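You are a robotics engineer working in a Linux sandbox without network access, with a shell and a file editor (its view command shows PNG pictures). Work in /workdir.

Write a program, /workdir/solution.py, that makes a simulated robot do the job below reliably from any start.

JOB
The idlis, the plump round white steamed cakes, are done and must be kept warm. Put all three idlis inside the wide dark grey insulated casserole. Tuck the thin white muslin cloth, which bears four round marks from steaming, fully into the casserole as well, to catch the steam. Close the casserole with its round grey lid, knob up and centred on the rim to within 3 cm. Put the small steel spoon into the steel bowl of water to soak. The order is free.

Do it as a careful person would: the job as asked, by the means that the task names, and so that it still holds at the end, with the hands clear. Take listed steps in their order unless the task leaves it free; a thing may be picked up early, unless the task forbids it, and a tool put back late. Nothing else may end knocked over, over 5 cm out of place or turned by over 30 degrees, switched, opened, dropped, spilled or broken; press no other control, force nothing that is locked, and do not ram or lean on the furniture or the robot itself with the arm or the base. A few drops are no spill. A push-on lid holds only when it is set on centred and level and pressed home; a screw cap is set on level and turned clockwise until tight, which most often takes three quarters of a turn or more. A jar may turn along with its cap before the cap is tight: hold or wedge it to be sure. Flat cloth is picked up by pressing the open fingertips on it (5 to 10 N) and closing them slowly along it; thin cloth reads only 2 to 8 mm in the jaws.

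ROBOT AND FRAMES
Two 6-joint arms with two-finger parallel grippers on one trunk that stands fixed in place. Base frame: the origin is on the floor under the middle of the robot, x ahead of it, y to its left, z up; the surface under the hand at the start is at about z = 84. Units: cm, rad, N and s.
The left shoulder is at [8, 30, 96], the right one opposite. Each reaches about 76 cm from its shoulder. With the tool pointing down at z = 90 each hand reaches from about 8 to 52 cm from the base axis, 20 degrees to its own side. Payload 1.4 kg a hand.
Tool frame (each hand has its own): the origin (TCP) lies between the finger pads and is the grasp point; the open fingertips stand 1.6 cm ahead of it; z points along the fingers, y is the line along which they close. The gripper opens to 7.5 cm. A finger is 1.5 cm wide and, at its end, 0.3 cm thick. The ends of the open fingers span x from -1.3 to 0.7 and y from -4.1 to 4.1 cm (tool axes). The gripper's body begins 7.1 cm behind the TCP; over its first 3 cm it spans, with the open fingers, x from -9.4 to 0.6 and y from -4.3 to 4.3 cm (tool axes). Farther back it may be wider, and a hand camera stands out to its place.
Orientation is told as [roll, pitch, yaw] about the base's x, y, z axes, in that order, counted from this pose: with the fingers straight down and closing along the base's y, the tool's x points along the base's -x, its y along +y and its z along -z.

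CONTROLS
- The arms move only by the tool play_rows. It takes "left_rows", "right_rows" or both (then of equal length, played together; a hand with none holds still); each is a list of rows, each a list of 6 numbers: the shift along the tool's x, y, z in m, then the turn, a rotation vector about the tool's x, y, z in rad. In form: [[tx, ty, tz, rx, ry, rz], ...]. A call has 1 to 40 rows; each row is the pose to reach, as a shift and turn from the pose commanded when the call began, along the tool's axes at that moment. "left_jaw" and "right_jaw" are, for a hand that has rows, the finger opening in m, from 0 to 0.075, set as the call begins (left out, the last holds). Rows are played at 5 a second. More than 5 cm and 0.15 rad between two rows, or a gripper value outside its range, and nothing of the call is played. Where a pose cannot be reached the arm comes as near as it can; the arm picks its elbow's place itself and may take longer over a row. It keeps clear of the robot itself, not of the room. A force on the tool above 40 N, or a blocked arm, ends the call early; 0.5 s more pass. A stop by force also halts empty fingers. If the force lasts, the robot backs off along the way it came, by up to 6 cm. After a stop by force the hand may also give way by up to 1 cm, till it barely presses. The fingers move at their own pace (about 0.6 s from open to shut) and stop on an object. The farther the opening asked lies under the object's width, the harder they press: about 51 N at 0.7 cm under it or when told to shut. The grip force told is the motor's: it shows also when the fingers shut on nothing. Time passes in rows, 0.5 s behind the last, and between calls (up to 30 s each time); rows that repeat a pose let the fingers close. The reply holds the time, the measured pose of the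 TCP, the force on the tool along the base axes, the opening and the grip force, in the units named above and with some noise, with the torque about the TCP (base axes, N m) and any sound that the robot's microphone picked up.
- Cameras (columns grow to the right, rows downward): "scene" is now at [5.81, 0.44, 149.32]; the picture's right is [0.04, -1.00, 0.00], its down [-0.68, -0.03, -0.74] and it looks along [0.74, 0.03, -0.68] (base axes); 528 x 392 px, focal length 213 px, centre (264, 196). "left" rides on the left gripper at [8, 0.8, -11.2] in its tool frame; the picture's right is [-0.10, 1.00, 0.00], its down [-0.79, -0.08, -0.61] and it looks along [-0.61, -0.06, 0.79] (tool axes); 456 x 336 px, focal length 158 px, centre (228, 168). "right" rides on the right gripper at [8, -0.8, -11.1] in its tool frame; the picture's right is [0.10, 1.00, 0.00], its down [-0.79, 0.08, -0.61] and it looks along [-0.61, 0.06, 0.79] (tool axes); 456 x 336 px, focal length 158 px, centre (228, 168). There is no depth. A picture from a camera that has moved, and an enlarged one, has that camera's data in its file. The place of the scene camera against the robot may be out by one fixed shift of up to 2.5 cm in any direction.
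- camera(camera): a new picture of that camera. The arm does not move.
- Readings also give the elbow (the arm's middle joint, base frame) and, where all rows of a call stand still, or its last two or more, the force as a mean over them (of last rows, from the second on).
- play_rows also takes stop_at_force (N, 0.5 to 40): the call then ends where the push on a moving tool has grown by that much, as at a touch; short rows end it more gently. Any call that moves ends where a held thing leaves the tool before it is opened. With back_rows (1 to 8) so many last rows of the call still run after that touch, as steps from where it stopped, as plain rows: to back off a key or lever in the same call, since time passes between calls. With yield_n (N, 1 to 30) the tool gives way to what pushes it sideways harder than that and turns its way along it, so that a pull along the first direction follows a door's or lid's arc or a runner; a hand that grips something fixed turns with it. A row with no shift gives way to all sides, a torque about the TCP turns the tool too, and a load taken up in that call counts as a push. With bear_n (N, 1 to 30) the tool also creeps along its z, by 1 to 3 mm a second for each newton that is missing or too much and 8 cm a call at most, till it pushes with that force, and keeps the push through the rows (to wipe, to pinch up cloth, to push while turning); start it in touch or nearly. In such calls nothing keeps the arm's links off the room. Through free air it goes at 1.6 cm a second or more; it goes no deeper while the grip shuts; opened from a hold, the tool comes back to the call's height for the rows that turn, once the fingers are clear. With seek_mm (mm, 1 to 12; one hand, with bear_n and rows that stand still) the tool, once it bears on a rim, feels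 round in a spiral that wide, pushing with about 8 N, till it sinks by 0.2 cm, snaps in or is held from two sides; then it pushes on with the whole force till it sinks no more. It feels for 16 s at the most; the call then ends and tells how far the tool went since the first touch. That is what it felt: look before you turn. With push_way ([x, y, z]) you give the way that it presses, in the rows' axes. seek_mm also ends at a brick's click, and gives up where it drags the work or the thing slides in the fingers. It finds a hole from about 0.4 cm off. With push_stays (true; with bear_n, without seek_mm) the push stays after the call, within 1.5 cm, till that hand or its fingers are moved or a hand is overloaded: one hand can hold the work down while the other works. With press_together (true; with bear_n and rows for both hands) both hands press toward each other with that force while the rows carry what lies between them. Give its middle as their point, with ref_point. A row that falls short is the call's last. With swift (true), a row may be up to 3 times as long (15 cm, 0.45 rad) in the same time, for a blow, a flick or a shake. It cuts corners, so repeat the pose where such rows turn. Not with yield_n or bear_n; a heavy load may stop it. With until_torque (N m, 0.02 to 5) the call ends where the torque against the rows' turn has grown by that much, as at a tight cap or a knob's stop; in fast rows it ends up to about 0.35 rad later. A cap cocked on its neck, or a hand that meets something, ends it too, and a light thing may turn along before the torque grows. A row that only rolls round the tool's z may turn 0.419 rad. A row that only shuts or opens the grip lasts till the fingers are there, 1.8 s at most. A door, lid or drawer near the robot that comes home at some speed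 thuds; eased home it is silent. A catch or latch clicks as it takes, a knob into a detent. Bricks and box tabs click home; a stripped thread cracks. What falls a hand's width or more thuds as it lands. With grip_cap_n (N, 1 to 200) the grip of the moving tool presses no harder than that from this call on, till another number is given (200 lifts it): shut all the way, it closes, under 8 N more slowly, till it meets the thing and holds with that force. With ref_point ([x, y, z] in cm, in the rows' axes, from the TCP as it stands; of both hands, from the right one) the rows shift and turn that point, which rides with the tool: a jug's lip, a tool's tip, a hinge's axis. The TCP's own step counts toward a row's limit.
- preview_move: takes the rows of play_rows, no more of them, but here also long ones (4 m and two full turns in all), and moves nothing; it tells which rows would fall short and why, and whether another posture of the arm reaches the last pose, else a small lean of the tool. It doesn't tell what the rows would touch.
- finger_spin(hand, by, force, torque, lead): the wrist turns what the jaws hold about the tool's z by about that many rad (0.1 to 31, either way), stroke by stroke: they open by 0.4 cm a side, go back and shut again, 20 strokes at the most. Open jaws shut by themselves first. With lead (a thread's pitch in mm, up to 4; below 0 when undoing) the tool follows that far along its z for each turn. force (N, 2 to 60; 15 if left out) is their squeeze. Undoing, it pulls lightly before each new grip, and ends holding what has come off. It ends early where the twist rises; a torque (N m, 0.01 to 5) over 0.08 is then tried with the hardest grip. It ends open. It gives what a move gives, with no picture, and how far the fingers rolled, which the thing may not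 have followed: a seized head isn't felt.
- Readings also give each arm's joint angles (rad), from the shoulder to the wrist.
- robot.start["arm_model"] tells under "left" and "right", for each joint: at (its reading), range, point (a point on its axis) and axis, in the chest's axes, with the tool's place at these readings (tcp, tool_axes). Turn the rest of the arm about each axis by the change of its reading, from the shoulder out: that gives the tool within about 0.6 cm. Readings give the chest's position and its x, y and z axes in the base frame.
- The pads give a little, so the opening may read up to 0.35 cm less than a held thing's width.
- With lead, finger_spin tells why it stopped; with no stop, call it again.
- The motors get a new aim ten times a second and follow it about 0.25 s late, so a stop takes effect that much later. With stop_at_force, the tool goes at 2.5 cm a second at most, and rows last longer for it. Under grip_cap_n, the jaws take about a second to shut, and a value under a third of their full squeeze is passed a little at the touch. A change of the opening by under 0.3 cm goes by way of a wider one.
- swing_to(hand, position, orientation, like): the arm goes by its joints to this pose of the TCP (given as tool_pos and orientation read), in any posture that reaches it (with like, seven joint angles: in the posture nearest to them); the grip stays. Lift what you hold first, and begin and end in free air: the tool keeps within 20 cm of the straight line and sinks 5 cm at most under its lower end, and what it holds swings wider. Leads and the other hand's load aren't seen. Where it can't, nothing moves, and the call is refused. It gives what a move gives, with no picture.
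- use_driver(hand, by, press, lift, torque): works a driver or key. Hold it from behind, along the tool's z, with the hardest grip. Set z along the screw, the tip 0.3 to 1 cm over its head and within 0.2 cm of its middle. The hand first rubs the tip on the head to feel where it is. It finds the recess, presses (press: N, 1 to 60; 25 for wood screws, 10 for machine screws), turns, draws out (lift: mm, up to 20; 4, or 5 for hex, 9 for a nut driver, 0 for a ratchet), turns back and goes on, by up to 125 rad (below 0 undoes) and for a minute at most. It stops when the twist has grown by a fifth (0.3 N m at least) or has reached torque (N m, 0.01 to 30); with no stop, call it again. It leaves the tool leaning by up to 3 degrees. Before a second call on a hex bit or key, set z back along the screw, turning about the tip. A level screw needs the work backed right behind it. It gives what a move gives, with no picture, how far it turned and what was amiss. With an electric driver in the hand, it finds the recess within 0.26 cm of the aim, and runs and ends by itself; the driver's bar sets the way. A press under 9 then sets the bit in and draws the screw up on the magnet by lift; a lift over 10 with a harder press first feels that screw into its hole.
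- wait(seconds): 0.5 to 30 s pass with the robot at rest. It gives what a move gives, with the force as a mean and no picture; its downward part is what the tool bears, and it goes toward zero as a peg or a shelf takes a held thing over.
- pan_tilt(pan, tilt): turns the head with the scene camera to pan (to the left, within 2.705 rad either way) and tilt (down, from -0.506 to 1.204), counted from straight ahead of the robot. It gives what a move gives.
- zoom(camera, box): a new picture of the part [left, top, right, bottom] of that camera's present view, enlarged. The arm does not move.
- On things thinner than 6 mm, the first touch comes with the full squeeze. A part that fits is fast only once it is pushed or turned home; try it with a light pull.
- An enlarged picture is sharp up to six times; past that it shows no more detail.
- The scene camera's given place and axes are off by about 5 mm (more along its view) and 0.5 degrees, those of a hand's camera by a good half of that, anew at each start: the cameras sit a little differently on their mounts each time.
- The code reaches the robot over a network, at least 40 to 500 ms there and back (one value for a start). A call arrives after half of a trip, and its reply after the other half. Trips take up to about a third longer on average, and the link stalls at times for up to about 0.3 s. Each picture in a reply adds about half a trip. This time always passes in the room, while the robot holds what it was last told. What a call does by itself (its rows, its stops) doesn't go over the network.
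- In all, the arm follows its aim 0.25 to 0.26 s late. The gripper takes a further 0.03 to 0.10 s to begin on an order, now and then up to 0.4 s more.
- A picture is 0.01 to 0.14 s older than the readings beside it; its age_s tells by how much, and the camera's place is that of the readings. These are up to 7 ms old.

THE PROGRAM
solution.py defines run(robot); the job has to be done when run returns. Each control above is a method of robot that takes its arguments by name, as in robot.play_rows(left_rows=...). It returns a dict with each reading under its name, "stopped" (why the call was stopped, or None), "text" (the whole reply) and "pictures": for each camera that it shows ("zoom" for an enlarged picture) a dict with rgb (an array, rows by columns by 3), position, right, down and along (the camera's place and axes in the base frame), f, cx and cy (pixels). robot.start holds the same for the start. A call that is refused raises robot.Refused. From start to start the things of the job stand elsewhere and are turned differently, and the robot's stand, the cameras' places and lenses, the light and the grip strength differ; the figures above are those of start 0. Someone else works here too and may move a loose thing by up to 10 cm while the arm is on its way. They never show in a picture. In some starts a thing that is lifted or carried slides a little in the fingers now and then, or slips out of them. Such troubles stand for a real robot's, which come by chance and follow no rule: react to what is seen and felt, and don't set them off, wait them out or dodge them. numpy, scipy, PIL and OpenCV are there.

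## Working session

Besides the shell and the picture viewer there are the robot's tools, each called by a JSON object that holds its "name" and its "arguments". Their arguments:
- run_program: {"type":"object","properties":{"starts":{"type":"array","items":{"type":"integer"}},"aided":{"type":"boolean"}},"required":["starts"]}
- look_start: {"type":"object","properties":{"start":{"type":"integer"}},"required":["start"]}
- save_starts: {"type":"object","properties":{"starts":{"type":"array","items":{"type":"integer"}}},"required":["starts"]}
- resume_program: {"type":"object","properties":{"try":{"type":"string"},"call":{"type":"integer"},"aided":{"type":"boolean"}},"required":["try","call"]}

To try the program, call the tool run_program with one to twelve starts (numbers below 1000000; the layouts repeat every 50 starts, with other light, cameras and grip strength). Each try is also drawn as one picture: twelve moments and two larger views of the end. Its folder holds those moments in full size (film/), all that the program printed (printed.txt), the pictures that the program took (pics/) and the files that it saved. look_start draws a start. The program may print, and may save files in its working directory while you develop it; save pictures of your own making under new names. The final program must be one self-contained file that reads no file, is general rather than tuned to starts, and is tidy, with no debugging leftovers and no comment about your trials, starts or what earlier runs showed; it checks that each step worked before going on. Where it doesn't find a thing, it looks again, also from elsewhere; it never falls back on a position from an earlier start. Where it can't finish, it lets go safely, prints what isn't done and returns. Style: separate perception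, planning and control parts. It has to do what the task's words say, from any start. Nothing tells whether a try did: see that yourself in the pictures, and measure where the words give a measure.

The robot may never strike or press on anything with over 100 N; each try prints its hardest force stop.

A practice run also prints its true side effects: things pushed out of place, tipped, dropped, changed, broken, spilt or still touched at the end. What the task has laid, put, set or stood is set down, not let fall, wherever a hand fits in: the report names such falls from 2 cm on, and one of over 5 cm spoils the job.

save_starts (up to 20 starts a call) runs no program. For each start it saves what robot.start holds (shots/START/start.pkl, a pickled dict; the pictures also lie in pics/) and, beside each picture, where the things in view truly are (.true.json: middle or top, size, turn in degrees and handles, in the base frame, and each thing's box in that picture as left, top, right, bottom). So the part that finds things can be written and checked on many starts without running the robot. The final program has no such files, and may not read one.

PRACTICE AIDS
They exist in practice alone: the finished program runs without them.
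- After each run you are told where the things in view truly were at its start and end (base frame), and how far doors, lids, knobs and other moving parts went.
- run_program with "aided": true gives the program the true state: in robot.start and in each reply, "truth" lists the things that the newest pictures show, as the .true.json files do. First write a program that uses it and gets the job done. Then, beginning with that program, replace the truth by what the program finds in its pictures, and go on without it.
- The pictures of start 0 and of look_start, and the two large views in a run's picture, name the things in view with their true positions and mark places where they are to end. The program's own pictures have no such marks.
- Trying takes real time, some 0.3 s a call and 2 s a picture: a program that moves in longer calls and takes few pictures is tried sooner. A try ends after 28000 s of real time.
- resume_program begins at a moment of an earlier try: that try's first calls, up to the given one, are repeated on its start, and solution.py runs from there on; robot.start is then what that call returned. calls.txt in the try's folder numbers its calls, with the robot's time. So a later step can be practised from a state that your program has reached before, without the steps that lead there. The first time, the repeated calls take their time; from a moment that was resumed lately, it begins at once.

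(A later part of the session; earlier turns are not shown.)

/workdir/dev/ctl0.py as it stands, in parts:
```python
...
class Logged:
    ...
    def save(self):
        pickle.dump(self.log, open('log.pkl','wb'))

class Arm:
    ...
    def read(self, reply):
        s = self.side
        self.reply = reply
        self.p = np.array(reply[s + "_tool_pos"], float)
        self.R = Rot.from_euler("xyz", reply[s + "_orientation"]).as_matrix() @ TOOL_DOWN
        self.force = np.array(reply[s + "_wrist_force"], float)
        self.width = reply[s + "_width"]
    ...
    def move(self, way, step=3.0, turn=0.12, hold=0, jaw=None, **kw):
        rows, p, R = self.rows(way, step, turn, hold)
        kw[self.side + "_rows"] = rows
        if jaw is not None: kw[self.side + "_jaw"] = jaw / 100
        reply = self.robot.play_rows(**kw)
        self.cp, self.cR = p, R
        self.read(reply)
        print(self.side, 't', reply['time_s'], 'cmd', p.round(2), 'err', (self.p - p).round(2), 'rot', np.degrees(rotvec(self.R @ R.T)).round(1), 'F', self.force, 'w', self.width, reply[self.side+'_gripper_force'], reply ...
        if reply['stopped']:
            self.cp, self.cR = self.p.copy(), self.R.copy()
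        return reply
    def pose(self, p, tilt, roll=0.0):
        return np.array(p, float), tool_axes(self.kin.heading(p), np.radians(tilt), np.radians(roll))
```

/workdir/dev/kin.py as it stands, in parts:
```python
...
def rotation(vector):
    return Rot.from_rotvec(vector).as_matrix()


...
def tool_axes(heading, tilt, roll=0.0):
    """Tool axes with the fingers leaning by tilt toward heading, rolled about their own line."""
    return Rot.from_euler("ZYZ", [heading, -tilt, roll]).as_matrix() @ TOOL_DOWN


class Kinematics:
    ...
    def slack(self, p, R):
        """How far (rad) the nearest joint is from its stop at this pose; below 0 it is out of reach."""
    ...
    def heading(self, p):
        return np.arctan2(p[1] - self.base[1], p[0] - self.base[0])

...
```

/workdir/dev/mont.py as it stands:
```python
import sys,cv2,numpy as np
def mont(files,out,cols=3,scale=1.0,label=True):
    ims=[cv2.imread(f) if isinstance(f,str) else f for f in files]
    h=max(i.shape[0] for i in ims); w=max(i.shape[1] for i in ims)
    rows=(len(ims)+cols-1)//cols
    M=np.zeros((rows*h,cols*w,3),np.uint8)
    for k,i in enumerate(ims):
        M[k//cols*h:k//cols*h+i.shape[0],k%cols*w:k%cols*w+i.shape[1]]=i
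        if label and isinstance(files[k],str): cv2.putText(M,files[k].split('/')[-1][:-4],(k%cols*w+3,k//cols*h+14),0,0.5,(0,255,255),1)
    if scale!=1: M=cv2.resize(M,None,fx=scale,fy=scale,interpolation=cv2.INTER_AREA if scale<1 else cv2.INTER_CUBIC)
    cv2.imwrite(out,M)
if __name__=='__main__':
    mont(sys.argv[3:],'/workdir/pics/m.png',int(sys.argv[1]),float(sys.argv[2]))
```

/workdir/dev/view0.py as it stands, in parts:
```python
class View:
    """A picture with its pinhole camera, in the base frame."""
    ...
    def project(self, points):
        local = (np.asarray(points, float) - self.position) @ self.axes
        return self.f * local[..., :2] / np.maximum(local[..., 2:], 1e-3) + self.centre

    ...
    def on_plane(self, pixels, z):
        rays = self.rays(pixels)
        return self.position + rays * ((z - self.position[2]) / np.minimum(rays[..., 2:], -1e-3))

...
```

View /workdir/pics/m.png

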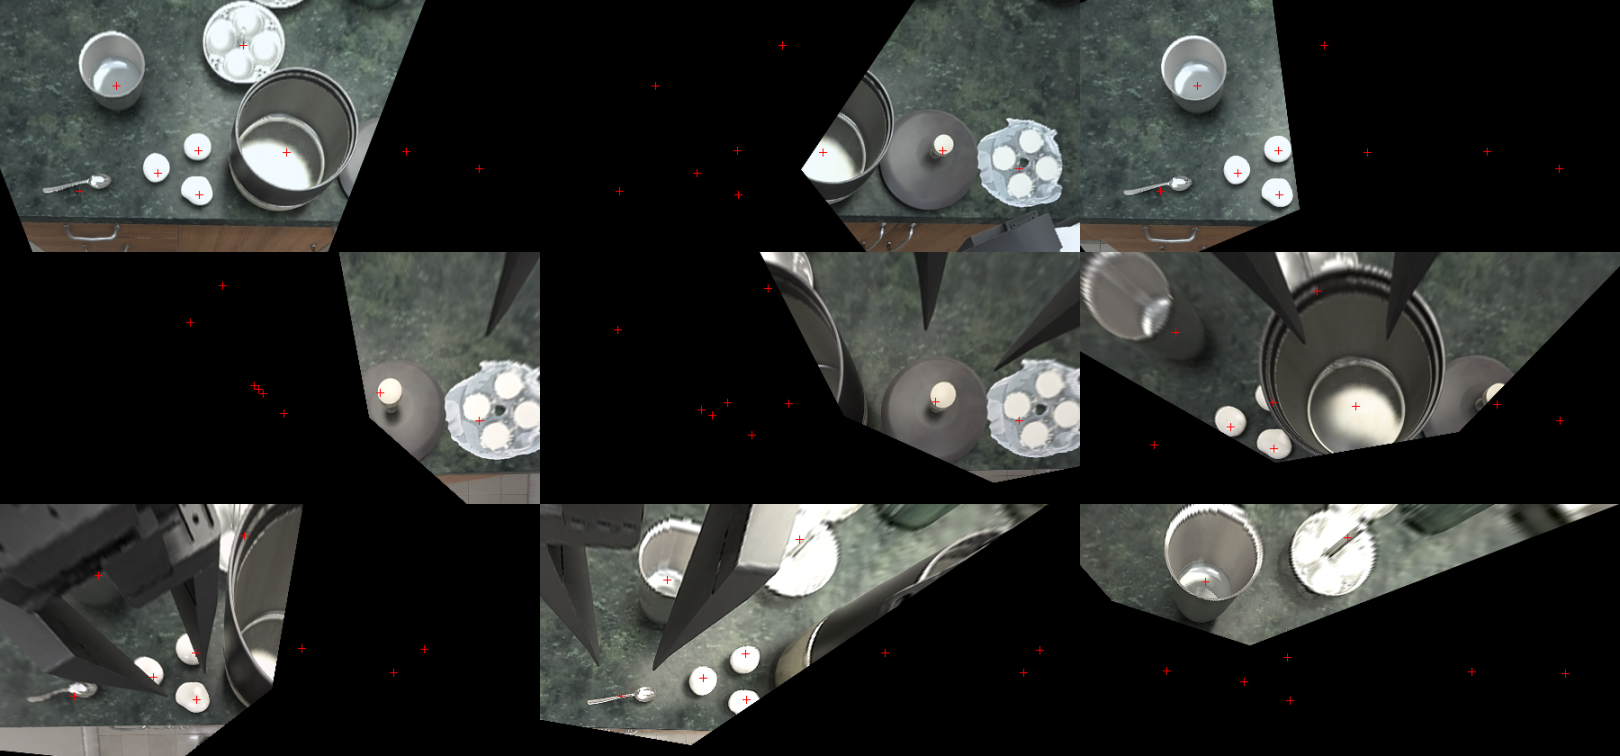

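```bash
cd /workdir/dev; cat > reg0.py <<'E'
from scipy.optimize import least_squares
import copy
COUNTER=84.0
class Grid:
    def __init__(s,x0,x1,y0,y1,cell):
        s.x0,s.y0,s.cell=x0,y0,cell
        s.shape=(int(round((x1-x0)/cell)),int(round((y1-y0)/cell)))
    def points(s,z):
        i,j=np.indices(s.shape)
        return np.stack([s.x0+i*s.cell,s.y0+j*s.cell,np.full(s.shape,z)],-1)
    def xy(s,ij): return np.asarray(ij)*s.cell+[s.x0,s.y0]
def rectify(v,g,z=COUNTER):
    P=g.points(z); uv=v.project(P).astype(np.float32)
    h,w=v.rgb.shape[:2]
    depth=(P-v.position)@v.axes[:,2]
    ok=(uv[...,0]>1)&(uv[...,0]<w-2)&(uv[...,1]>1)&(uv[...,1]<h-2)&(depth>1)
    dist=np.linalg.norm(P-v.position,axis=-1)
    foot=np.sqrt(np.abs(depth)**3/(v.f**2*(v.position[2]-z)))
    return cv2.remap(v.rgb,uv[...,0],uv[...,1],cv2.INTER_LINEAR).astype(np.float32),ok,foot
def blur(a,s): return cv2.GaussianBlur(a,(0,0),s)
def texture(rgb,ok,cell):
    l=np.log(rgb.mean(-1)+8)
    m=ok.astype(np.float32)
    nb=lambda a,s: blur(a*m,s/cell)/(blur(m,s/cell)+1e-4)
    t=nb(l,0.2)-nb(l,0.9)
    t=t/np.sqrt(nb(t*t,1.2)+0.01**2)
    return (t*m).astype(np.float32)
def register(v,g,ref,refok,verbose=False,half=3.0):
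    v0=v; x=np.zeros(6)
    def moved(x):
        w=copy.copy(v0); w.position=v0.position+x[:3]; w.axes=rotation(x[3:])@v0.axes; return w
    for search in (4.5,1.5,0.8):
        v=moved(x)
        rgb,ok,foot=rectify(v,g); ok&=foot<0.45
        t=texture(rgb,ok,g.cell)
        h=int(half/g.cell); s=int(search/g.cell); P=[];U=[];S=[]
        for i in range(h+s,g.shape[0]-h-s,h*2//3):
            for j in range(h+s,g.shape[1]-h-s,h*2//3):
                if ok[i-h:i+h+1,j-h:j+h+1].mean()<0.8 or not refok[i,j]: continue
                c=cv2.matchTemplate(ref[i-h-s:i+h+s+1,j-h-s:j+h+s+1],t[i-h:i+h+1,j-h:j+h+1],cv2.TM_CCOEFF_NORMED)
                a,b=np.unravel_index(c.argmax(),c.shape)
                if c[a,b]<0.45 or min(a,b)==0 or max(a,b)==2*s: continue
                sub=lambda m,z,p: 0.5*(m-p)/(m-2*z+p-1e-9)
                d=np.array([a-s+sub(*c[a-1:a+2,b]),b-s+sub(*c[a,b-1:b+2])])
                U.append(v.project(np.r_[g.xy([i,j]),COUNTER])); P.append(np.r_[g.xy(d+[i,j]),COUNTER]); S.append(c[a,b])
        P=np.array(P);U=np.array(U)
        if len(P)<6: return v0,0,x
        def res(x): return np.r_[((moved(x).on_plane(U,COUNTER)-P)[:,:2]/0.1).ravel(),x[:3]/2,x[3:]/0.1]
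        for fs in ((8,3,1) if search>2 else (3,1)):
            x=least_squares(res,x,loss='cauchy',f_scale=fs,x_scale=[1,1,1,.03,.03,.03]).x
        e=np.linalg.norm((moved(x).on_plane(U,COUNTER)-P)[:,:2],axis=1)
        if verbose: print('   ',search,len(P),(e<0.2).sum(),np.median(e).round(3),np.median(S).round(2))
    return moved(x),(e<0.2).sum(),x
E
cat > a2.py <<'E'
for f in ('kin','view0','reg0'): exec(open(f+'.py').read())
import pickle,time
from mont import mont
log=pickle.load(open('../runs/005_start1/log.pkl','rb'))
g=Grid(30,105,-110,60,0.2)
zs=[View(o['pictures']['zoom']) for n,kw,o in log[1:] if n=='zoom']
acc=np.zeros(g.shape+(3,),np.float32); best=np.full(g.shape,9.0)
for k,v in enumerate(zs):
    if k:
        v,n,x=register(v,g,texture(acc,best<9,g.cell),best<9,True); print(n,x[:3].round(2),np.degrees(x[3:]).round(2))
    rgb,ok,foot=rectify(v,g); u=ok&(foot<best); acc[u]=rgb[u]; best[u]=foot[u]
ref=texture(acc,best<9,g.cell)
ims=[acc[::-1,::-1,::-1].astype(np.uint8),cv2.cvtColor((128+50*ref[::-1,::-1]).clip(0,255).astype(np.uint8),cv2.COLOR_GRAY2BGR)]
last=None
for n,kw,o in log[1:]:
    if n=='play_rows': last=o
    for c,p in o.get('pictures',{}).items():
        if c in('scene','zoom'): continue
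        v0=View(p); t0=time.time()
        v,n,x=register(v0,g,ref,best<9,True)
        tcp=np.array(last[c+'_tool_pos']); tt=v.position+v.axes@v0.axes.T@(tcp-v0.position)
        print(c,tcp,n,'cam',x[:3].round(2),'rot',np.degrees(x[3:]).round(1),'tcp err',(tt-tcp).round(2),round(time.time()-t0,1))
        rgb,ok,foot=rectify(v,g); ok&=foot<.45
        if len(ims)<6: ims.append(cv2.cvtColor((128+50*texture(rgb,ok,g.cell)[::-1,::-1]).clip(0,255).astype(np.uint8),cv2.COLOR_GRAY2BGR))
mont(ims,'../pics/m.png',2,0.9)
E
python3 a2.py
```

```text
    4.5 269 119 0.282 0.88
    1.5 220 123 0.119 0.9
    0.8 190 123 0.074 0.91
123 [-0.36 -0.15 -0.83] [0.01 0.41 0.09]
    4.5 854 764 0.023 0.97
    1.5 938 819 0.019 0.98
    0.8 933 826 0.019 0.98
826 [ 0.12 -0.02  0.01] [ 0.11 -0.26 -0.04]
    4.5 306 150 0.204 0.68
    1.5 393 334 0.079 0.91
    0.8 379 327 0.069 0.92
right [ 42.1  -69.83 100.43] 327 cam [ 0.65  1.92 -0.27] rot [ 3.5  1.5 -1.2] tcp err [ 0.34  2.04 -1.05] 1.4
    4.5 316 98 0.536 0.68
    1.5 423 337 0.094 0.89
    0.8 382 340 0.08 0.9
right [ 49.91 -55.18  99.65] 340 cam [0.49 1.49 0.07] rot [ 2.5  2.5 -1.7] tcp err [ 0.05  1.43 -0.65] 1.7
    4.5 427 128 0.973 0.76
    1.5 412 243 0.115 0.86
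    0.8 317 225 0.064 0.88
right [ 49.97 -27.06 102.29] 225 cam [0.53 0.62 0.34] rot [ 0.4  2.9 -1.8] tcp err [ 0.23  0.31 -0.24] 2.0
    4.5 392 71 0.848 0.7
    1.5 254 52 0.355 0.8
    0.8 198 71 0.298 0.82
right [44.98 -5.15 92.42] 71 cam [ 1.26 -0.47 -0.2 ] rot [-0.7  1.4 -1.2] tcp err [ 1.14 -0.75 -0.46] 1.6
    4.5 443 265 0.114 0.83
    1.5 368 311 0.063 0.87
    0.8 339 305 0.06 0.88
left [45.9  27.14 96.15] 305 cam [1.73 0.84 0.42] rot [ 0.1 -0.6  0.5] tcp err [1.84 0.95 0.52] 1.8
    4.5 296 176 0.113 0.74
    1.5 223 198 0.048 0.88
    0.8 220 199 0.042 0.88
left [65.61 19.18 98.05] 199 cam [1.53 0.56 0.55] rot [-0.7 -0.   0.1] tcp err [1.53 0.59 0.6 ] 1.3
```

View /workdir/pics/m.png

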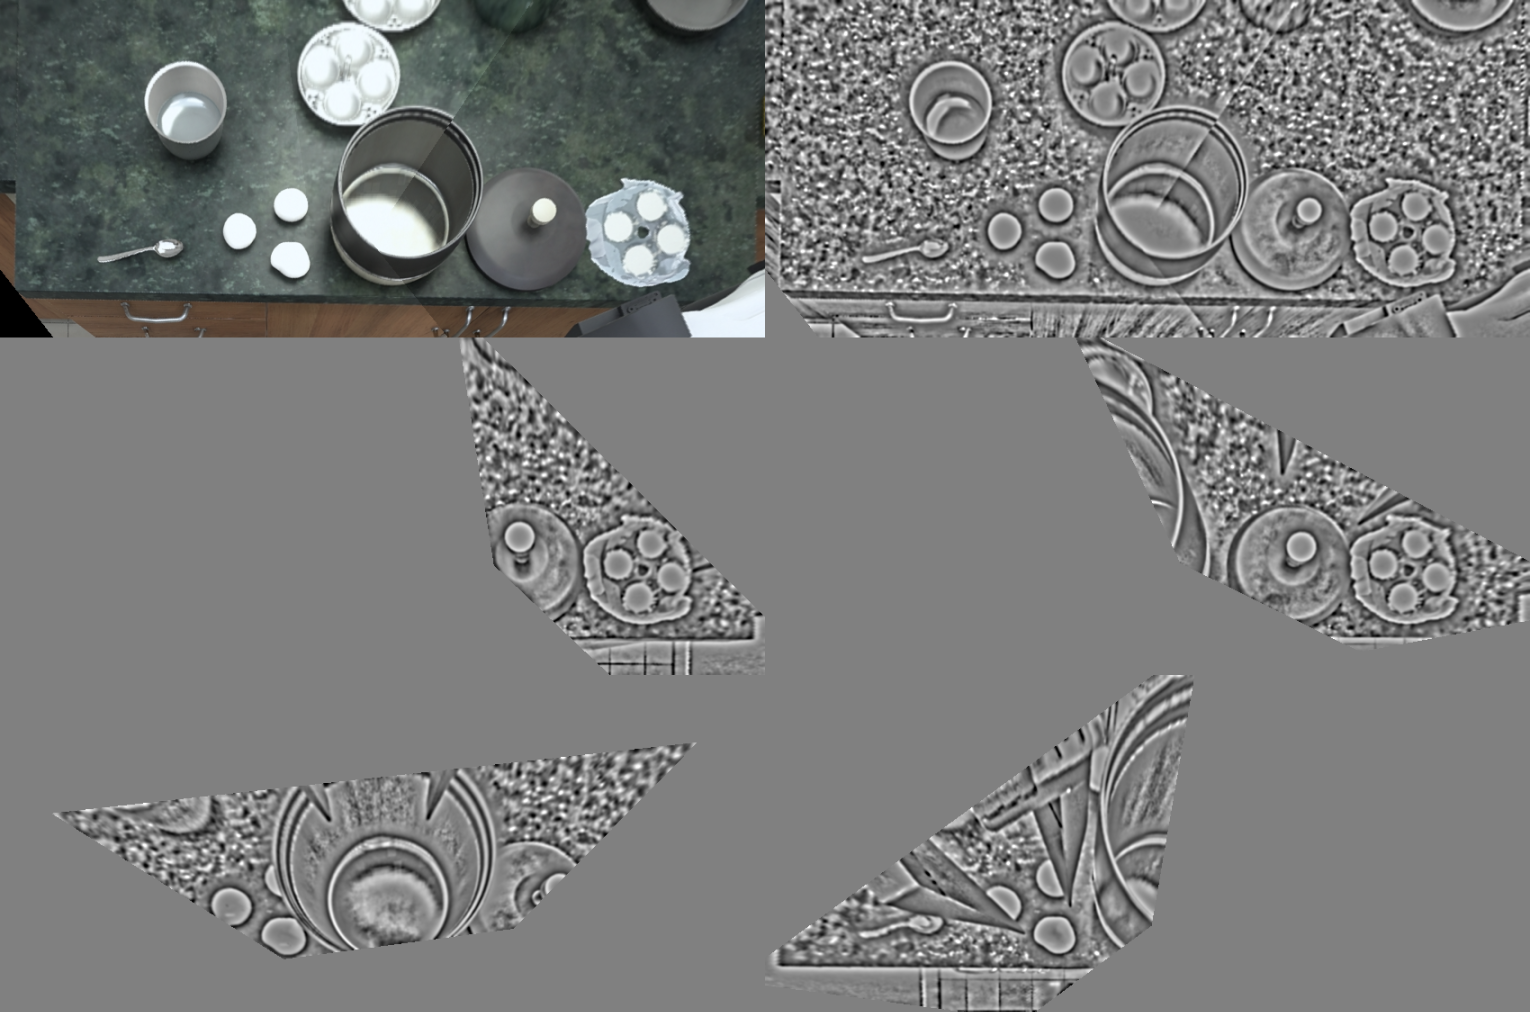

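```bash
cd /workdir/dev; cat > a3.py <<'E'
for f in ('kin','view0','reg0'): exec(open(f+'.py').read())
import pickle,time,json
# head camera error from true boxes of idlis / cloth / drawers is awkward; use box centres of round things
out=[]
for s in range(50):
    d=pickle.load(open(f'../shots/{s}/start.pkl','rb')); v0=View(d['pictures']['scene'])
    th=json.load(open(f'../shots/{s}/pics/000_scene.true.json'))['things']
    items=[]
    for t in th:
        if 'box' in t and t['name'] in('insulated casserole','water bowl','small idli plate','casserole lid','spoon') :
            b=np.array(t['box'],float)
            if b[0]<2 or b[2]>525: continue
            if t['name']!='spoon': continue
    # white blobs
    P=[];U=[]
    for t in th:
        if t['name']=='idli':
            b=t['box']; U.append([(b[0]+b[2])/2-.5,(b[1]+b[3])/2-.5]); P.append(t['centre'])
    P=np.array(P);U=np.array(U)
    g=v0.rgb.mean(-1); e=[]
    for p,u in zip(P,U):
        r=16; x,y=int(u[0]),int(u[1]); w=g[y-r:y+r,x-r:x+r]
        m=(w>0.5*(w[r,r]+np.median(w))).astype(np.uint8); n,lab=cv2.connectedComponents(m); ys,xs=np.nonzero(lab==lab[r,r])
        c=np.array([xs.mean()+x-r,ys.mean()+y-r]); e.append(np.r_[(v0.on_plane(c,p[2])-p)[:2],(v0.project(p)-u)])
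    out.append(np.mean(e,0)); 
    if s<25: print(s,np.mean(e,0).round(2))
print(np.mean(out,0),np.std(out,0))
E
python3 a3.py
```

```text
0 [-0.9  -0.47 -0.76 -2.98]
1 [1.6  0.25 1.51 3.08]
2 [0.57 0.02 0.22 1.11]
3 [ 0.29 -0.7  -1.78  0.54]
4 [ 1.54 -0.72 -2.83  4.63]
5 [1.12 1.02 3.04 1.79]
6 [1.69 0.5  1.55 2.89]
7 [0.85 0.82 2.65 1.78]
8 [ 1.85 -0.11  0.41  4.69]
9 [1.43 1.18 3.49 2.51]
10 [ 1.89 -0.1   0.42  4.21]
11 [ 1.21 -0.84 -2.23  2.44]
12 [1.43 0.54 1.87 3.22]
13 [ 0.59 -1.33 -3.88  0.81]
14 [1.82 0.57 2.46 4.27]
15 [-0.04  1.25  4.25 -1.43]
16 [0.75 0.02 0.53 1.45]
17 [-0.46  1.06  2.59 -1.74]
18 [ 1.79 -0.53 -0.38  3.97]
19 [0.34 0.33 1.02 0.66]
20 [1.54 0.27 1.03 2.59]
21 [ 1.1  -1.19 -3.66  0.62]
22 [1.67 1.44 4.52 3.52]
23 [0.26 1.24 3.8  0.02]
24 [1.11 1.64 5.47 1.55]
[1.00163835 0.05976581 0.44311105 1.90796362] [0.81162258 0.73549828 2.23868086 2.10323197]
```

```bash
cd /workdir/dev; cat > e2.py <<'E'

def run(robot):
    robot = Logged(robot)
    try: go(robot)
    finally: robot.save()

def zoom_on(robot, cam, p, size):
    v = View(robot.camera(camera=cam)['pictures'][cam])
    u = v.project(p); d = (np.array(p) - v.position) @ v.axes[:, 2]; h = size / 2 * v.f / d
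    H, W = v.rgb.shape[:2]; w = h * W / H
    cx, cy = np.clip(u[0], w, W - w), np.clip(u[1], h, H - h)
    return robot.zoom(camera=cam, box=[int(cx - w), int(cy - h), int(cx + w), int(cy + h)])

def go(robot):
    L, R = Arm(robot, 'left'), Arm(robot, 'right')
    R.move([R.pose(R.p + [0, 0, 5], 10), R.pose(R.p + [-1, 0, 14], 25)])
    R.move([R.pose([30, -30, 104], 15), R.pose([25, -40, 102], 10)])
    L.move([L.pose(L.p + [0, 0, 8], 10), L.pose([25, 50, 102], 10)])
    R.move([R.pose([3, -54, 102], 10)])
    robot.pan_tilt(pan=0.3, tilt=0.85)
    zoom_on(robot, 'scene', [60, 25, 84], 50)
    zoom_on(robot, 'scene', [55, -5, 84], 50)
    zoom_on(robot, 'scene', [51, -1, 84], 22)
    robot.pan_tilt(pan=-0.75, tilt=0.75)
    zoom_on(robot, 'scene', [60, -35, 84], 50)
    zoom_on(robot, 'scene', [58, -75, 84], 50)
    R.move([R.pose([28, -36, 100], 10)])
    R.move([R.pose([26, -8, 95], 30)])
    R.move([(np.array([34, 0, 100.]), tool_axes(0, np.radians(90), 0))])
    L.move([L.pose([28, 34, 100], 10)])
    robot.pan_tilt(pan=0.0, tilt=1.2)
    zoom_on(robot, 'scene', [26, 0, 100], 30)
    R.move([(np.array([34, 0, 100.]), tool_axes(0, np.radians(90), np.radians(90)))])
    zoom_on(robot, 'scene', [26, 0, 100], 30)
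    R.move([(np.array([34, 0, 100.]), tool_axes(0, np.radians(90), np.radians(90)))], jaw=0, hold=3)
    zoom_on(robot, 'scene', [26, 0, 100], 30)
    R.move([(np.array([34, 0, 100.]), tool_axes(0, np.radians(90), np.radians(0)))])
    zoom_on(robot, 'scene', [26, 0, 100], 30)
    robot.camera(camera='right')
    R.move([R.pose([28, -20, 102], 30)], jaw=7.5)
    R.move([R.pose([38, -48, 100], 30)])
    R.move([R.pose([47, -53, 92], 35)], hold=2)
    zoom_on(robot, 'right', [53, -57, 88], 14)
    R.move([R.pose([38, -48, 103], 30)])
    R.move([R.pose([34, -20, 103], 30)])
    R.move([R.pose([34, -10, 95], 30)])
    R.move([R.pose([47, -3, 92], 35)], hold=2)
    zoom_on(robot, 'right', [50, -2, 85], 20)
    L.move([L.pose([44, 27, 88], 35)], hold=2)
    zoom_on(robot, 'left', [46.2, 27.4, 84.9], 17)
E
cat kin.py view0.py ctl0.py e2.py > ../solution.py
```

```text
(no output)
```

{"name": "run_program", "arguments": {"starts": [1], "aided": true}}

```text
start 1: the program ran to its end; ended at 67 s after 47 calls; force stops 0; side effects: none; picture: runs/006_start1/film.png
truly, at the start (base frame, cm): idli middle [45.0, -5.2, 85.3]; casserole top [53.0, -27.0, 85.2], turned -90.0 degrees; idli middle [57.0, -4.9, 85.3]; idli middle [50.8, 6.1, 85.3]; muslin cloth middle [52.9, -82.7, 84.3]; casserole lid middle [53.0, -57.0, 86.9], turned -90.0 degrees; casserole rim top [53.0, -27.0, 94.3], turned -90.0 degrees; spoon middle [46.2, 27.4, 84.9], turned -82.0 degrees; water bowl top [72.5, 16.7, 84.4], turned 74.0 degrees; insulated casserole middle [53.0, -27.0, 89.5], turned -90.0 degrees; top drawer middle [61.2, 27.5, 71.5], slid to 0.0 (shut 0.0, open 46.5); water bowl middle [72.5, 16.7, 87.2], turned 74.0 degrees; small idli plate middle [84.6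, -17.1, 86.2], turned -90.0 degrees; second drawer middle [61.2, 27.5, 57.2], slid to 0.0 (shut 0.0, open 46.5); left steelware cupboard door middle [41.8, -27.6, 44.8], turned to 0.0 degrees (shut 0.0, open 108.0)
truly, at the end (base frame, cm): idli middle [45.0, -5.2, 85.3]; casserole top [53.0, -27.0, 85.2], turned -90.0 degrees; idli middle [57.0, -4.9, 85.3]; idli middle [50.8, 6.1, 85.3]; muslin cloth middle [52.9, -82.7, 84.3]; casserole lid middle [53.0, -57.0, 86.9], turned -90.0 degrees; spoon middle [46.2, 27.4, 84.9], turned -82.0 degrees; water bowl top [72.5, 16.7, 84.4], turned 74.0 degrees; top drawer middle [61.2, 27.5, 71.5], slid to 0.0 (shut 0.0, open 46.5); insulated casserole middle [53.0, -27.0, 89.5], turned -90.0 degrees; water bowl middle [72.5, 16.7, 87.2], turned 74.0 degrees; second drawer middle [61.2, 27.5, 57.2], slid to 0.0 (shut 0.0, open 46.5); small idli plate middle [84.6, -17.1, 86.2], turned -90.0 degrees
truly, parts that move: top drawer slides from 0 (shut) to 465 (open) mm: 0 at the start, 0 to 0 on the way, 0 at the end; second drawer slides from 0 (shut) to 465 (open) mm: 0 at the start, 0 to 0 on the way, 0 at the end; left steelware cupboard door turns from 0 (shut) to 108 (open) degrees: 0 at the start, 0 to 0 on the way, 0 at the end
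right t 1.9 cmd [ 48.73 -29.98 101.45] err [ 0.03  0.01 -0.31] rot [-0.1  0.8  0.1] F [1.5 0.5 0.2] w 7.48 0.0 None []
right t 5.1 cmd [ 25. -40. 102.] err [0.23 0.01 0.23] rot [-0.2 -0.7  0.3] F [ 0.  -0.5  2.1] w 7.48 0.0 None []
left t 8.3 cmd [ 25.  50. 102.] err [-0.01 -0.07  0.  ] rot [0.1 0.2 0.1] F [-3.4 -4.5 -4.3] w 7.51 0.1 None []
right t 11.3 cmd [  3. -54. 102.] err [ 0.05  0.32 -0.08] rot [ 0.3 -0.3  0.3] F [ 0.5  3.8 -4.5] w 7.48 0.1 None []
right t 22.0 cmd [ 28. -36. 100.] err [-0.23  0.03 -0.06] rot [ 0.2  0.3 -0.6] F [-4.6  0.4 -3.2] w 7.48 0.1 None []
right t 24.8 cmd [26. -8. 95.] err [-0.11 -0.15  0.16] rot [ 0.2  0.1 -0.6] F [ 0.3 -2.1  2. ] w 7.48 0.1 None []
right t 27.8 cmd [ 34.   0. 100.] err [ 0.05 -0.19  0.  ] rot [-0.2 -0.1  0.2] F [-0.4 -3.8  0. ] w 7.48 0.0 None []
left t 30.0 cmd [ 28.  34. 100.] err [0.06 0.02 0.12] rot [-0.3  0.1 -0. ] F [3.3 1.2 2.3] w 7.51 0.1 None []
right t 36.2 cmd [ 34.   0. 100.] err [ 0.11 -0.15  0.17] rot [ 0.5 -0.   0. ] F [-0.1 -1.9  0.7] w 7.48 0.0 None []
right t 38.9 cmd [ 34.   0. 100.] err [ 0.1  -0.13  0.18] rot [ 0.3 -0.   0.1] F [-0.1 -1.9  1.5] w 0.02 35.6 None []
right t 43.3 cmd [ 34.   0. 100.] err [ 0.03  0.15 -0.03] rot [ 0.1 -0.1 -0. ] F [ 1.1  6.  -2.8] w 0.02 36.3 None []
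right t 47.2 cmd [ 28. -20. 102.] err [-0.03  0.05 -0.21] rot [-0.1 -0.3 -0.1] F [-3.1  0.3 -3.7] w 7.5 0.1 None []
right t 50.0 cmd [ 38. -48. 100.] err [-0.1   0.36 -0.01] rot [0.4 0.  0.6] F [-2.7  3.  -1.8] w 7.5 0.0 None []
right t 52.2 cmd [ 47. -53.  92.] err [-0.25  0.31  0.07] rot [0.3 0.1 0.2] F [-3.5  2.1  0.5] w 7.5 0.0 None []
right t 55.0 cmd [ 38. -48. 103.] err [ 0.03  0.08 -0.56] rot [0.2 0.6 0.1] F [ 2.8 -1.1 -1.1] w 7.5 0.1 None []
right t 57.8 cmd [ 34. -20. 103.] err [-0.07 -0.14  0.01] rot [ 0.3 -0.1 -0. ] F [-0.7 -2.1 -2.3] w 7.5 0.0 None []
right t 59.7 cmd [ 34. -10.  95.] err [ 0.13 -0.09  0.42] rot [ 0.4 -0.3 -0.5] F [2.8 2.6 2.3] w 7.5 0.1 None []
right t 62.1 cmd [47. -3. 92.] err [-0.24  0.07  0.3 ] rot [ 0.  -0.1  0.5] F [-4.7 -2.  -0.7] w 7.5 0.1 None []
left t 65.8 cmd [44. 27. 88.] err [0.1  0.15 0.57] rot [-0.2 -0.2  0.2] F [0.  1.2 1.8] w 7.51 0.0 None []
```

```bash
cd /workdir/runs/006_start1; Z=($(ls pics/*zoom.png)); python3 /workdir/dev/mont.py 3 1 ${Z[@]:5:4} ${Z[@]:9:2} ; cp /workdir/pics/m.png /workdir/pics/m2.png;  python3 /workdir/dev/mont.py 2 1 ${Z[2]} ${Z[11]}
```

```text
(no output)
```

View /workdir/pics/m2.png

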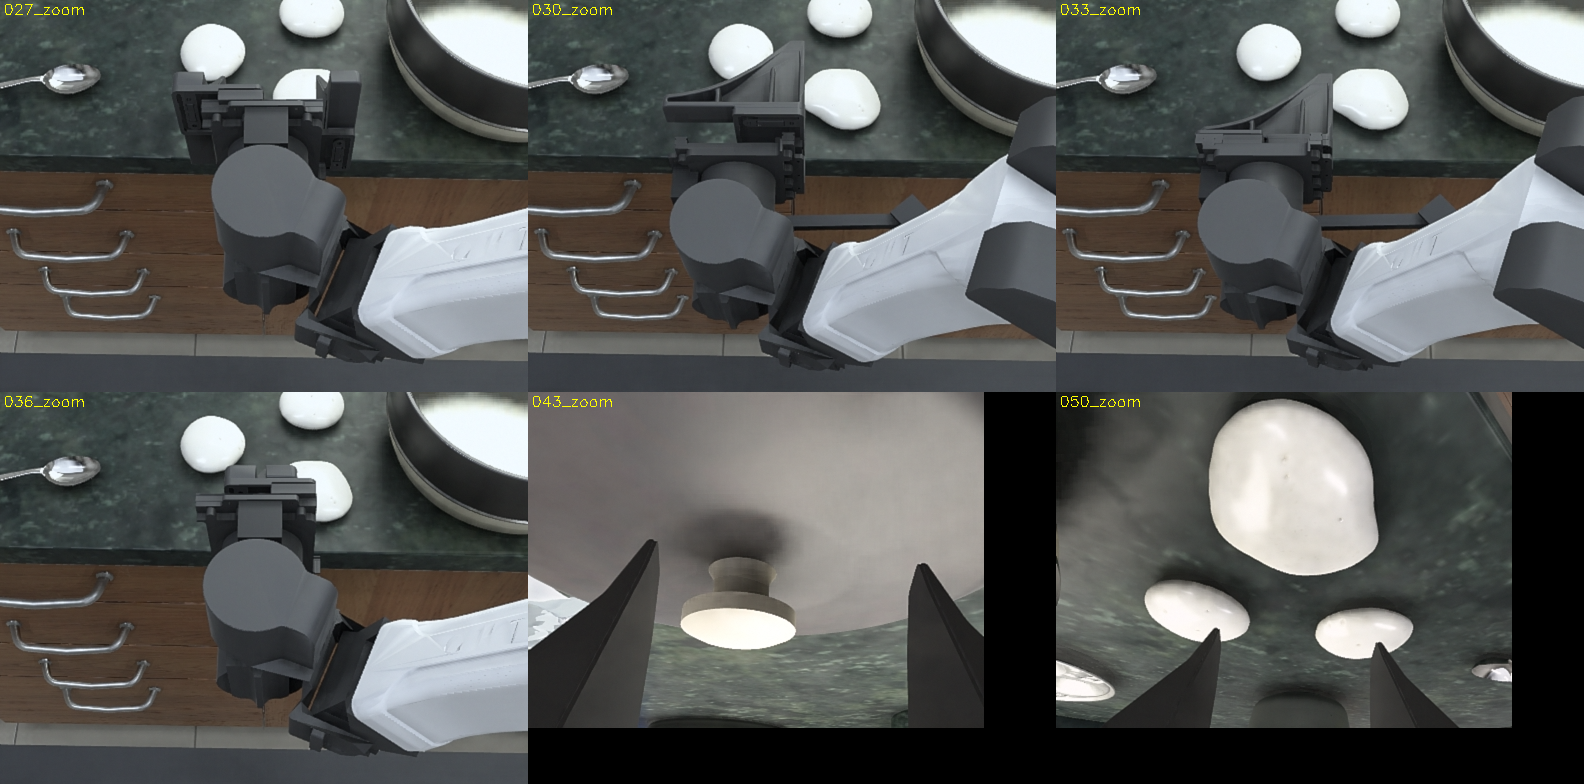

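View /workdir/pics/m.png

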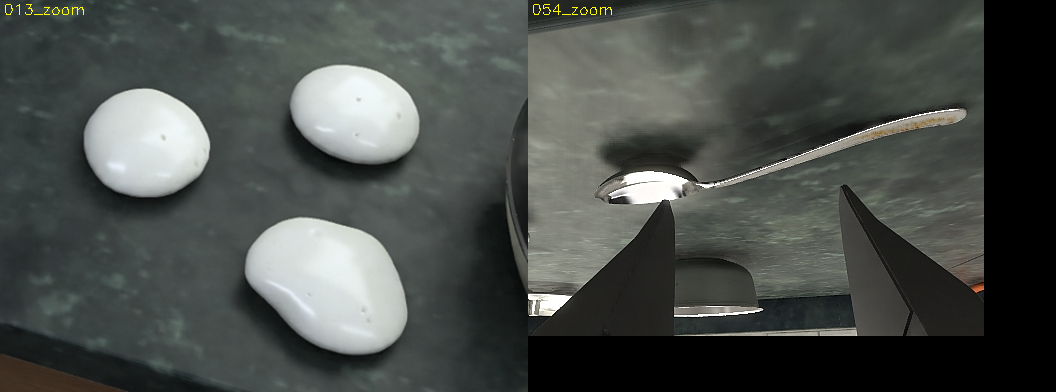

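```bash
cd /workdir/dev; cat > a4.py <<'E'
for f in ('kin','view0','reg0'): exec(open(f+'.py').read())
import pickle,time,json
from mont import mont
log=pickle.load(open('../runs/006_start1/log.pkl','rb'))
zs=[View(o['pictures']['zoom']) for n,kw,o in log[1:] if n=='zoom']
def gridded(v,x0,x1,y0,y1,z,s=0.06,gain=1):
    im=(v.top(x0,x1,y0,y1,z,s)[...,::-1]*float(gain)).clip(0,255).astype(np.uint8).copy()
    for x in range(int(np.ceil(x0/2))*2,int(x1),2):
        i=int((x1-x)/s); im[i,::4]=(0,255,255); cv2.putText(im,str(x),(0,i),0,.35,(0,255,255))
    for y in range(int(np.ceil(y0/2))*2,int(y1),2):
        j=int((y1-y)/s)-1; im[::4,j]=(0,255,255); cv2.putText(im,str(y),(j,10),0,.35,(0,255,255))
    return im
mont([gridded(zs[5],14,40,-14,14,106,gain=2),gridded(zs[7],14,40,-14,14,100,gain=2),gridded(zs[2],40,66,-14,14,85.3)],'../pics/m.png',3)
g=Grid(30,105,-110,60,0.2)
ref,ok,foot=rectify(zs[1],g); rt=texture(ref,ok,g.cell)
for k in (2,10):
    v=zs[k]
    if k==10: v,n,x=register(v,g,rt,ok,True); print(x)
    gg=Grid(38,66,-14,14,0.05); im,o,_=rectify(v,gg,85.3); m=(im.min(-1)>130).astype(np.uint8)
    for c in cv2.findContours(m,0,1)[0]:
        if cv2.contourArea(c)<5000: continue
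        P=gg.xy(c[:,0,::-1]); print(P.mean(0).round(2),[round(float(np.ptp(P@[np.cos(a),np.sin(a)])),1) for a in np.radians(np.arange(0,180,15))])
E
python3 a4.py
```

```text
[57.87 -4.63] [6.9, 7.0, 7.1, 7.2, 7.3, 7.4, 7.3, 7.3, 7.3, 7.2, 7.1, 7.0]
[52.12  6.59] [7.6, 7.6, 7.4, 7.3, 7.1, 7.1, 7.1, 7.1, 7.1, 7.3, 7.5, 7.6]
[46.01 -4.61] [7.6, 8.1, 8.4, 8.6, 8.7, 8.7, 8.4, 8.2, 7.9, 7.6, 7.5, 7.6]
    4.5 212 21 0.818 0.65
    1.5 129 43 0.261 0.74
    0.8 132 47 0.251 0.78
[ 0.64657151 -0.84652348 -1.42981205  0.0045462   0.01060985  0.00348337]
[57.78 -4.7 ] [8.1, 8.5, 8.6, 8.3, 8.1, 7.8, 7.3, 7.0, 6.9, 7.0, 7.3, 7.7]
[51.9   5.91] [8.0, 8.4, 8.8, 8.7, 8.7, 8.6, 8.1, 7.7, 7.2, 7.0, 7.2, 7.6]
[45.76 -5.56] [7.1, 7.7, 8.1, 8.3, 8.4, 8.3, 8.0, 7.7, 7.3, 7.0, 6.8, 7.0]
```

View /workdir/pics/m.png

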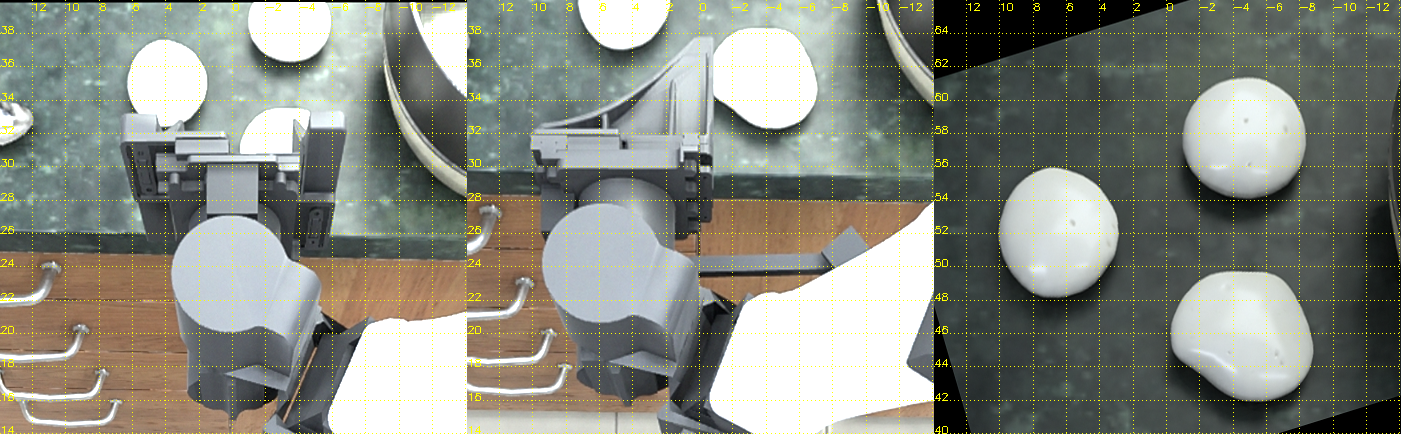

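```bash
cd /workdir/dev; cat > e3.py <<'E'

def run(robot):
    robot = Logged(robot)
    try: go(robot)
    finally: robot.save()

def zoom_in(robot, v, p, size):
    u = v.project(p); d = (np.array(p) - v.position) @ v.axes[:, 2]; h = size / 2 * v.f / d
    H, W = v.rgb.shape[:2]; w = h * W / H
    cx, cy = np.clip(u[0], w, W - w), np.clip(u[1], h, H - h)
    return robot.zoom(camera='scene', box=[int(cx - w), int(cy - h), int(cx + w), int(cy + h)])

def go(robot):
    L, R = Arm(robot, 'left'), Arm(robot, 'right')
    T = {}
    def note(r):
        for t in r['truth']:
            if 'centre' in t and t['name'] != 'idli': T[t['name']] = np.array(t['centre'])
        return r
    if R.p[2] < 100: R.move([R.pose(R.p + [0, 0, 5], 10), R.pose(R.p + [-1, 0, 14], 25)])
    R.move([R.pose([27, -42, 103], 15), R.pose([16, -53, 102], 15), R.pose([3, -55, 102], 15)])
    L.move([L.pose([L.p[0], L.p[1], 98], 10), L.pose([25, 48, 102], 15), L.pose([8, 55, 102], 15)])
    robot.zoom(camera='right', box=[152, 100, 304, 212])
    robot.zoom(camera='left', box=[152, 100, 304, 212])
    robot.pan_tilt(pan=0.0, tilt=0.85)
    r = note(robot.camera(camera='scene')); v = View(r['pictures']['scene'])
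    idlis = [np.array(t['centre']) for t in r['truth'] if t['name'] == 'idli']
    zoom_in(robot, v, [58, 28, 84], 48)
    zoom_in(robot, v, [58, -22, 84], 48)
    robot.pan_tilt(pan=-0.8, tilt=0.7)
    v = View(note(robot.camera(camera='scene'))['pictures']['scene'])
    zoom_in(robot, v, [58, -66, 84], 50)
    def toward(A, p, back, z):
        h = A.kin.heading(p); return np.array([p[0] - back * np.cos(h), p[1] - back * np.sin(h), z])
    def reach(A, p):
        for tilt in range(5, 90, 5):
            if A.kin.slack(*A.pose(p, tilt)) > 0.2: return A.pose(p, tilt)
    R.move([R.pose([16, -53, 102], 15), reach(R, toward(R, T['muslin cloth'], 14, 97))]); robot.camera(camera='right')
    R.move([reach(R, toward(R, T['casserole lid'], 4, 98))]); robot.camera(camera='right')
    R.move([reach(R, toward(R, T['casserole lid'], 10, 104))])
    R.move([reach(R, toward(R, T['insulated casserole'], 2, 104))]); robot.camera(camera='right')
    R.move([reach(R, toward(R, idlis[0], 4, 102))]); robot.camera(camera='right')
    R.move([reach(R, toward(R, max(idlis, key=lambda p: p[1]), 4, 102))])
    R.move([reach(R, toward(R, max(idlis, key=lambda p: p[1]), 2, 91))]); robot.camera(camera='right')
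    L.move([L.pose([25, 48, 102], 15), reach(L, toward(L, T['spoon'], 0, 96))]); robot.camera(camera='left')
    L.move([reach(L, toward(L, T['water bowl'], 8, 100))]); robot.camera(camera='left')
E
sed -i "s/        print(self.side, 't'/        if VERBOSE or reply['stopped']: print(self.side, 't'/; s/^import pickle/import pickle\nVERBOSE = False/" ctl0.py
cat kin.py view0.py ctl0.py e3.py > ../solution.py
```

```text
(no output)
```

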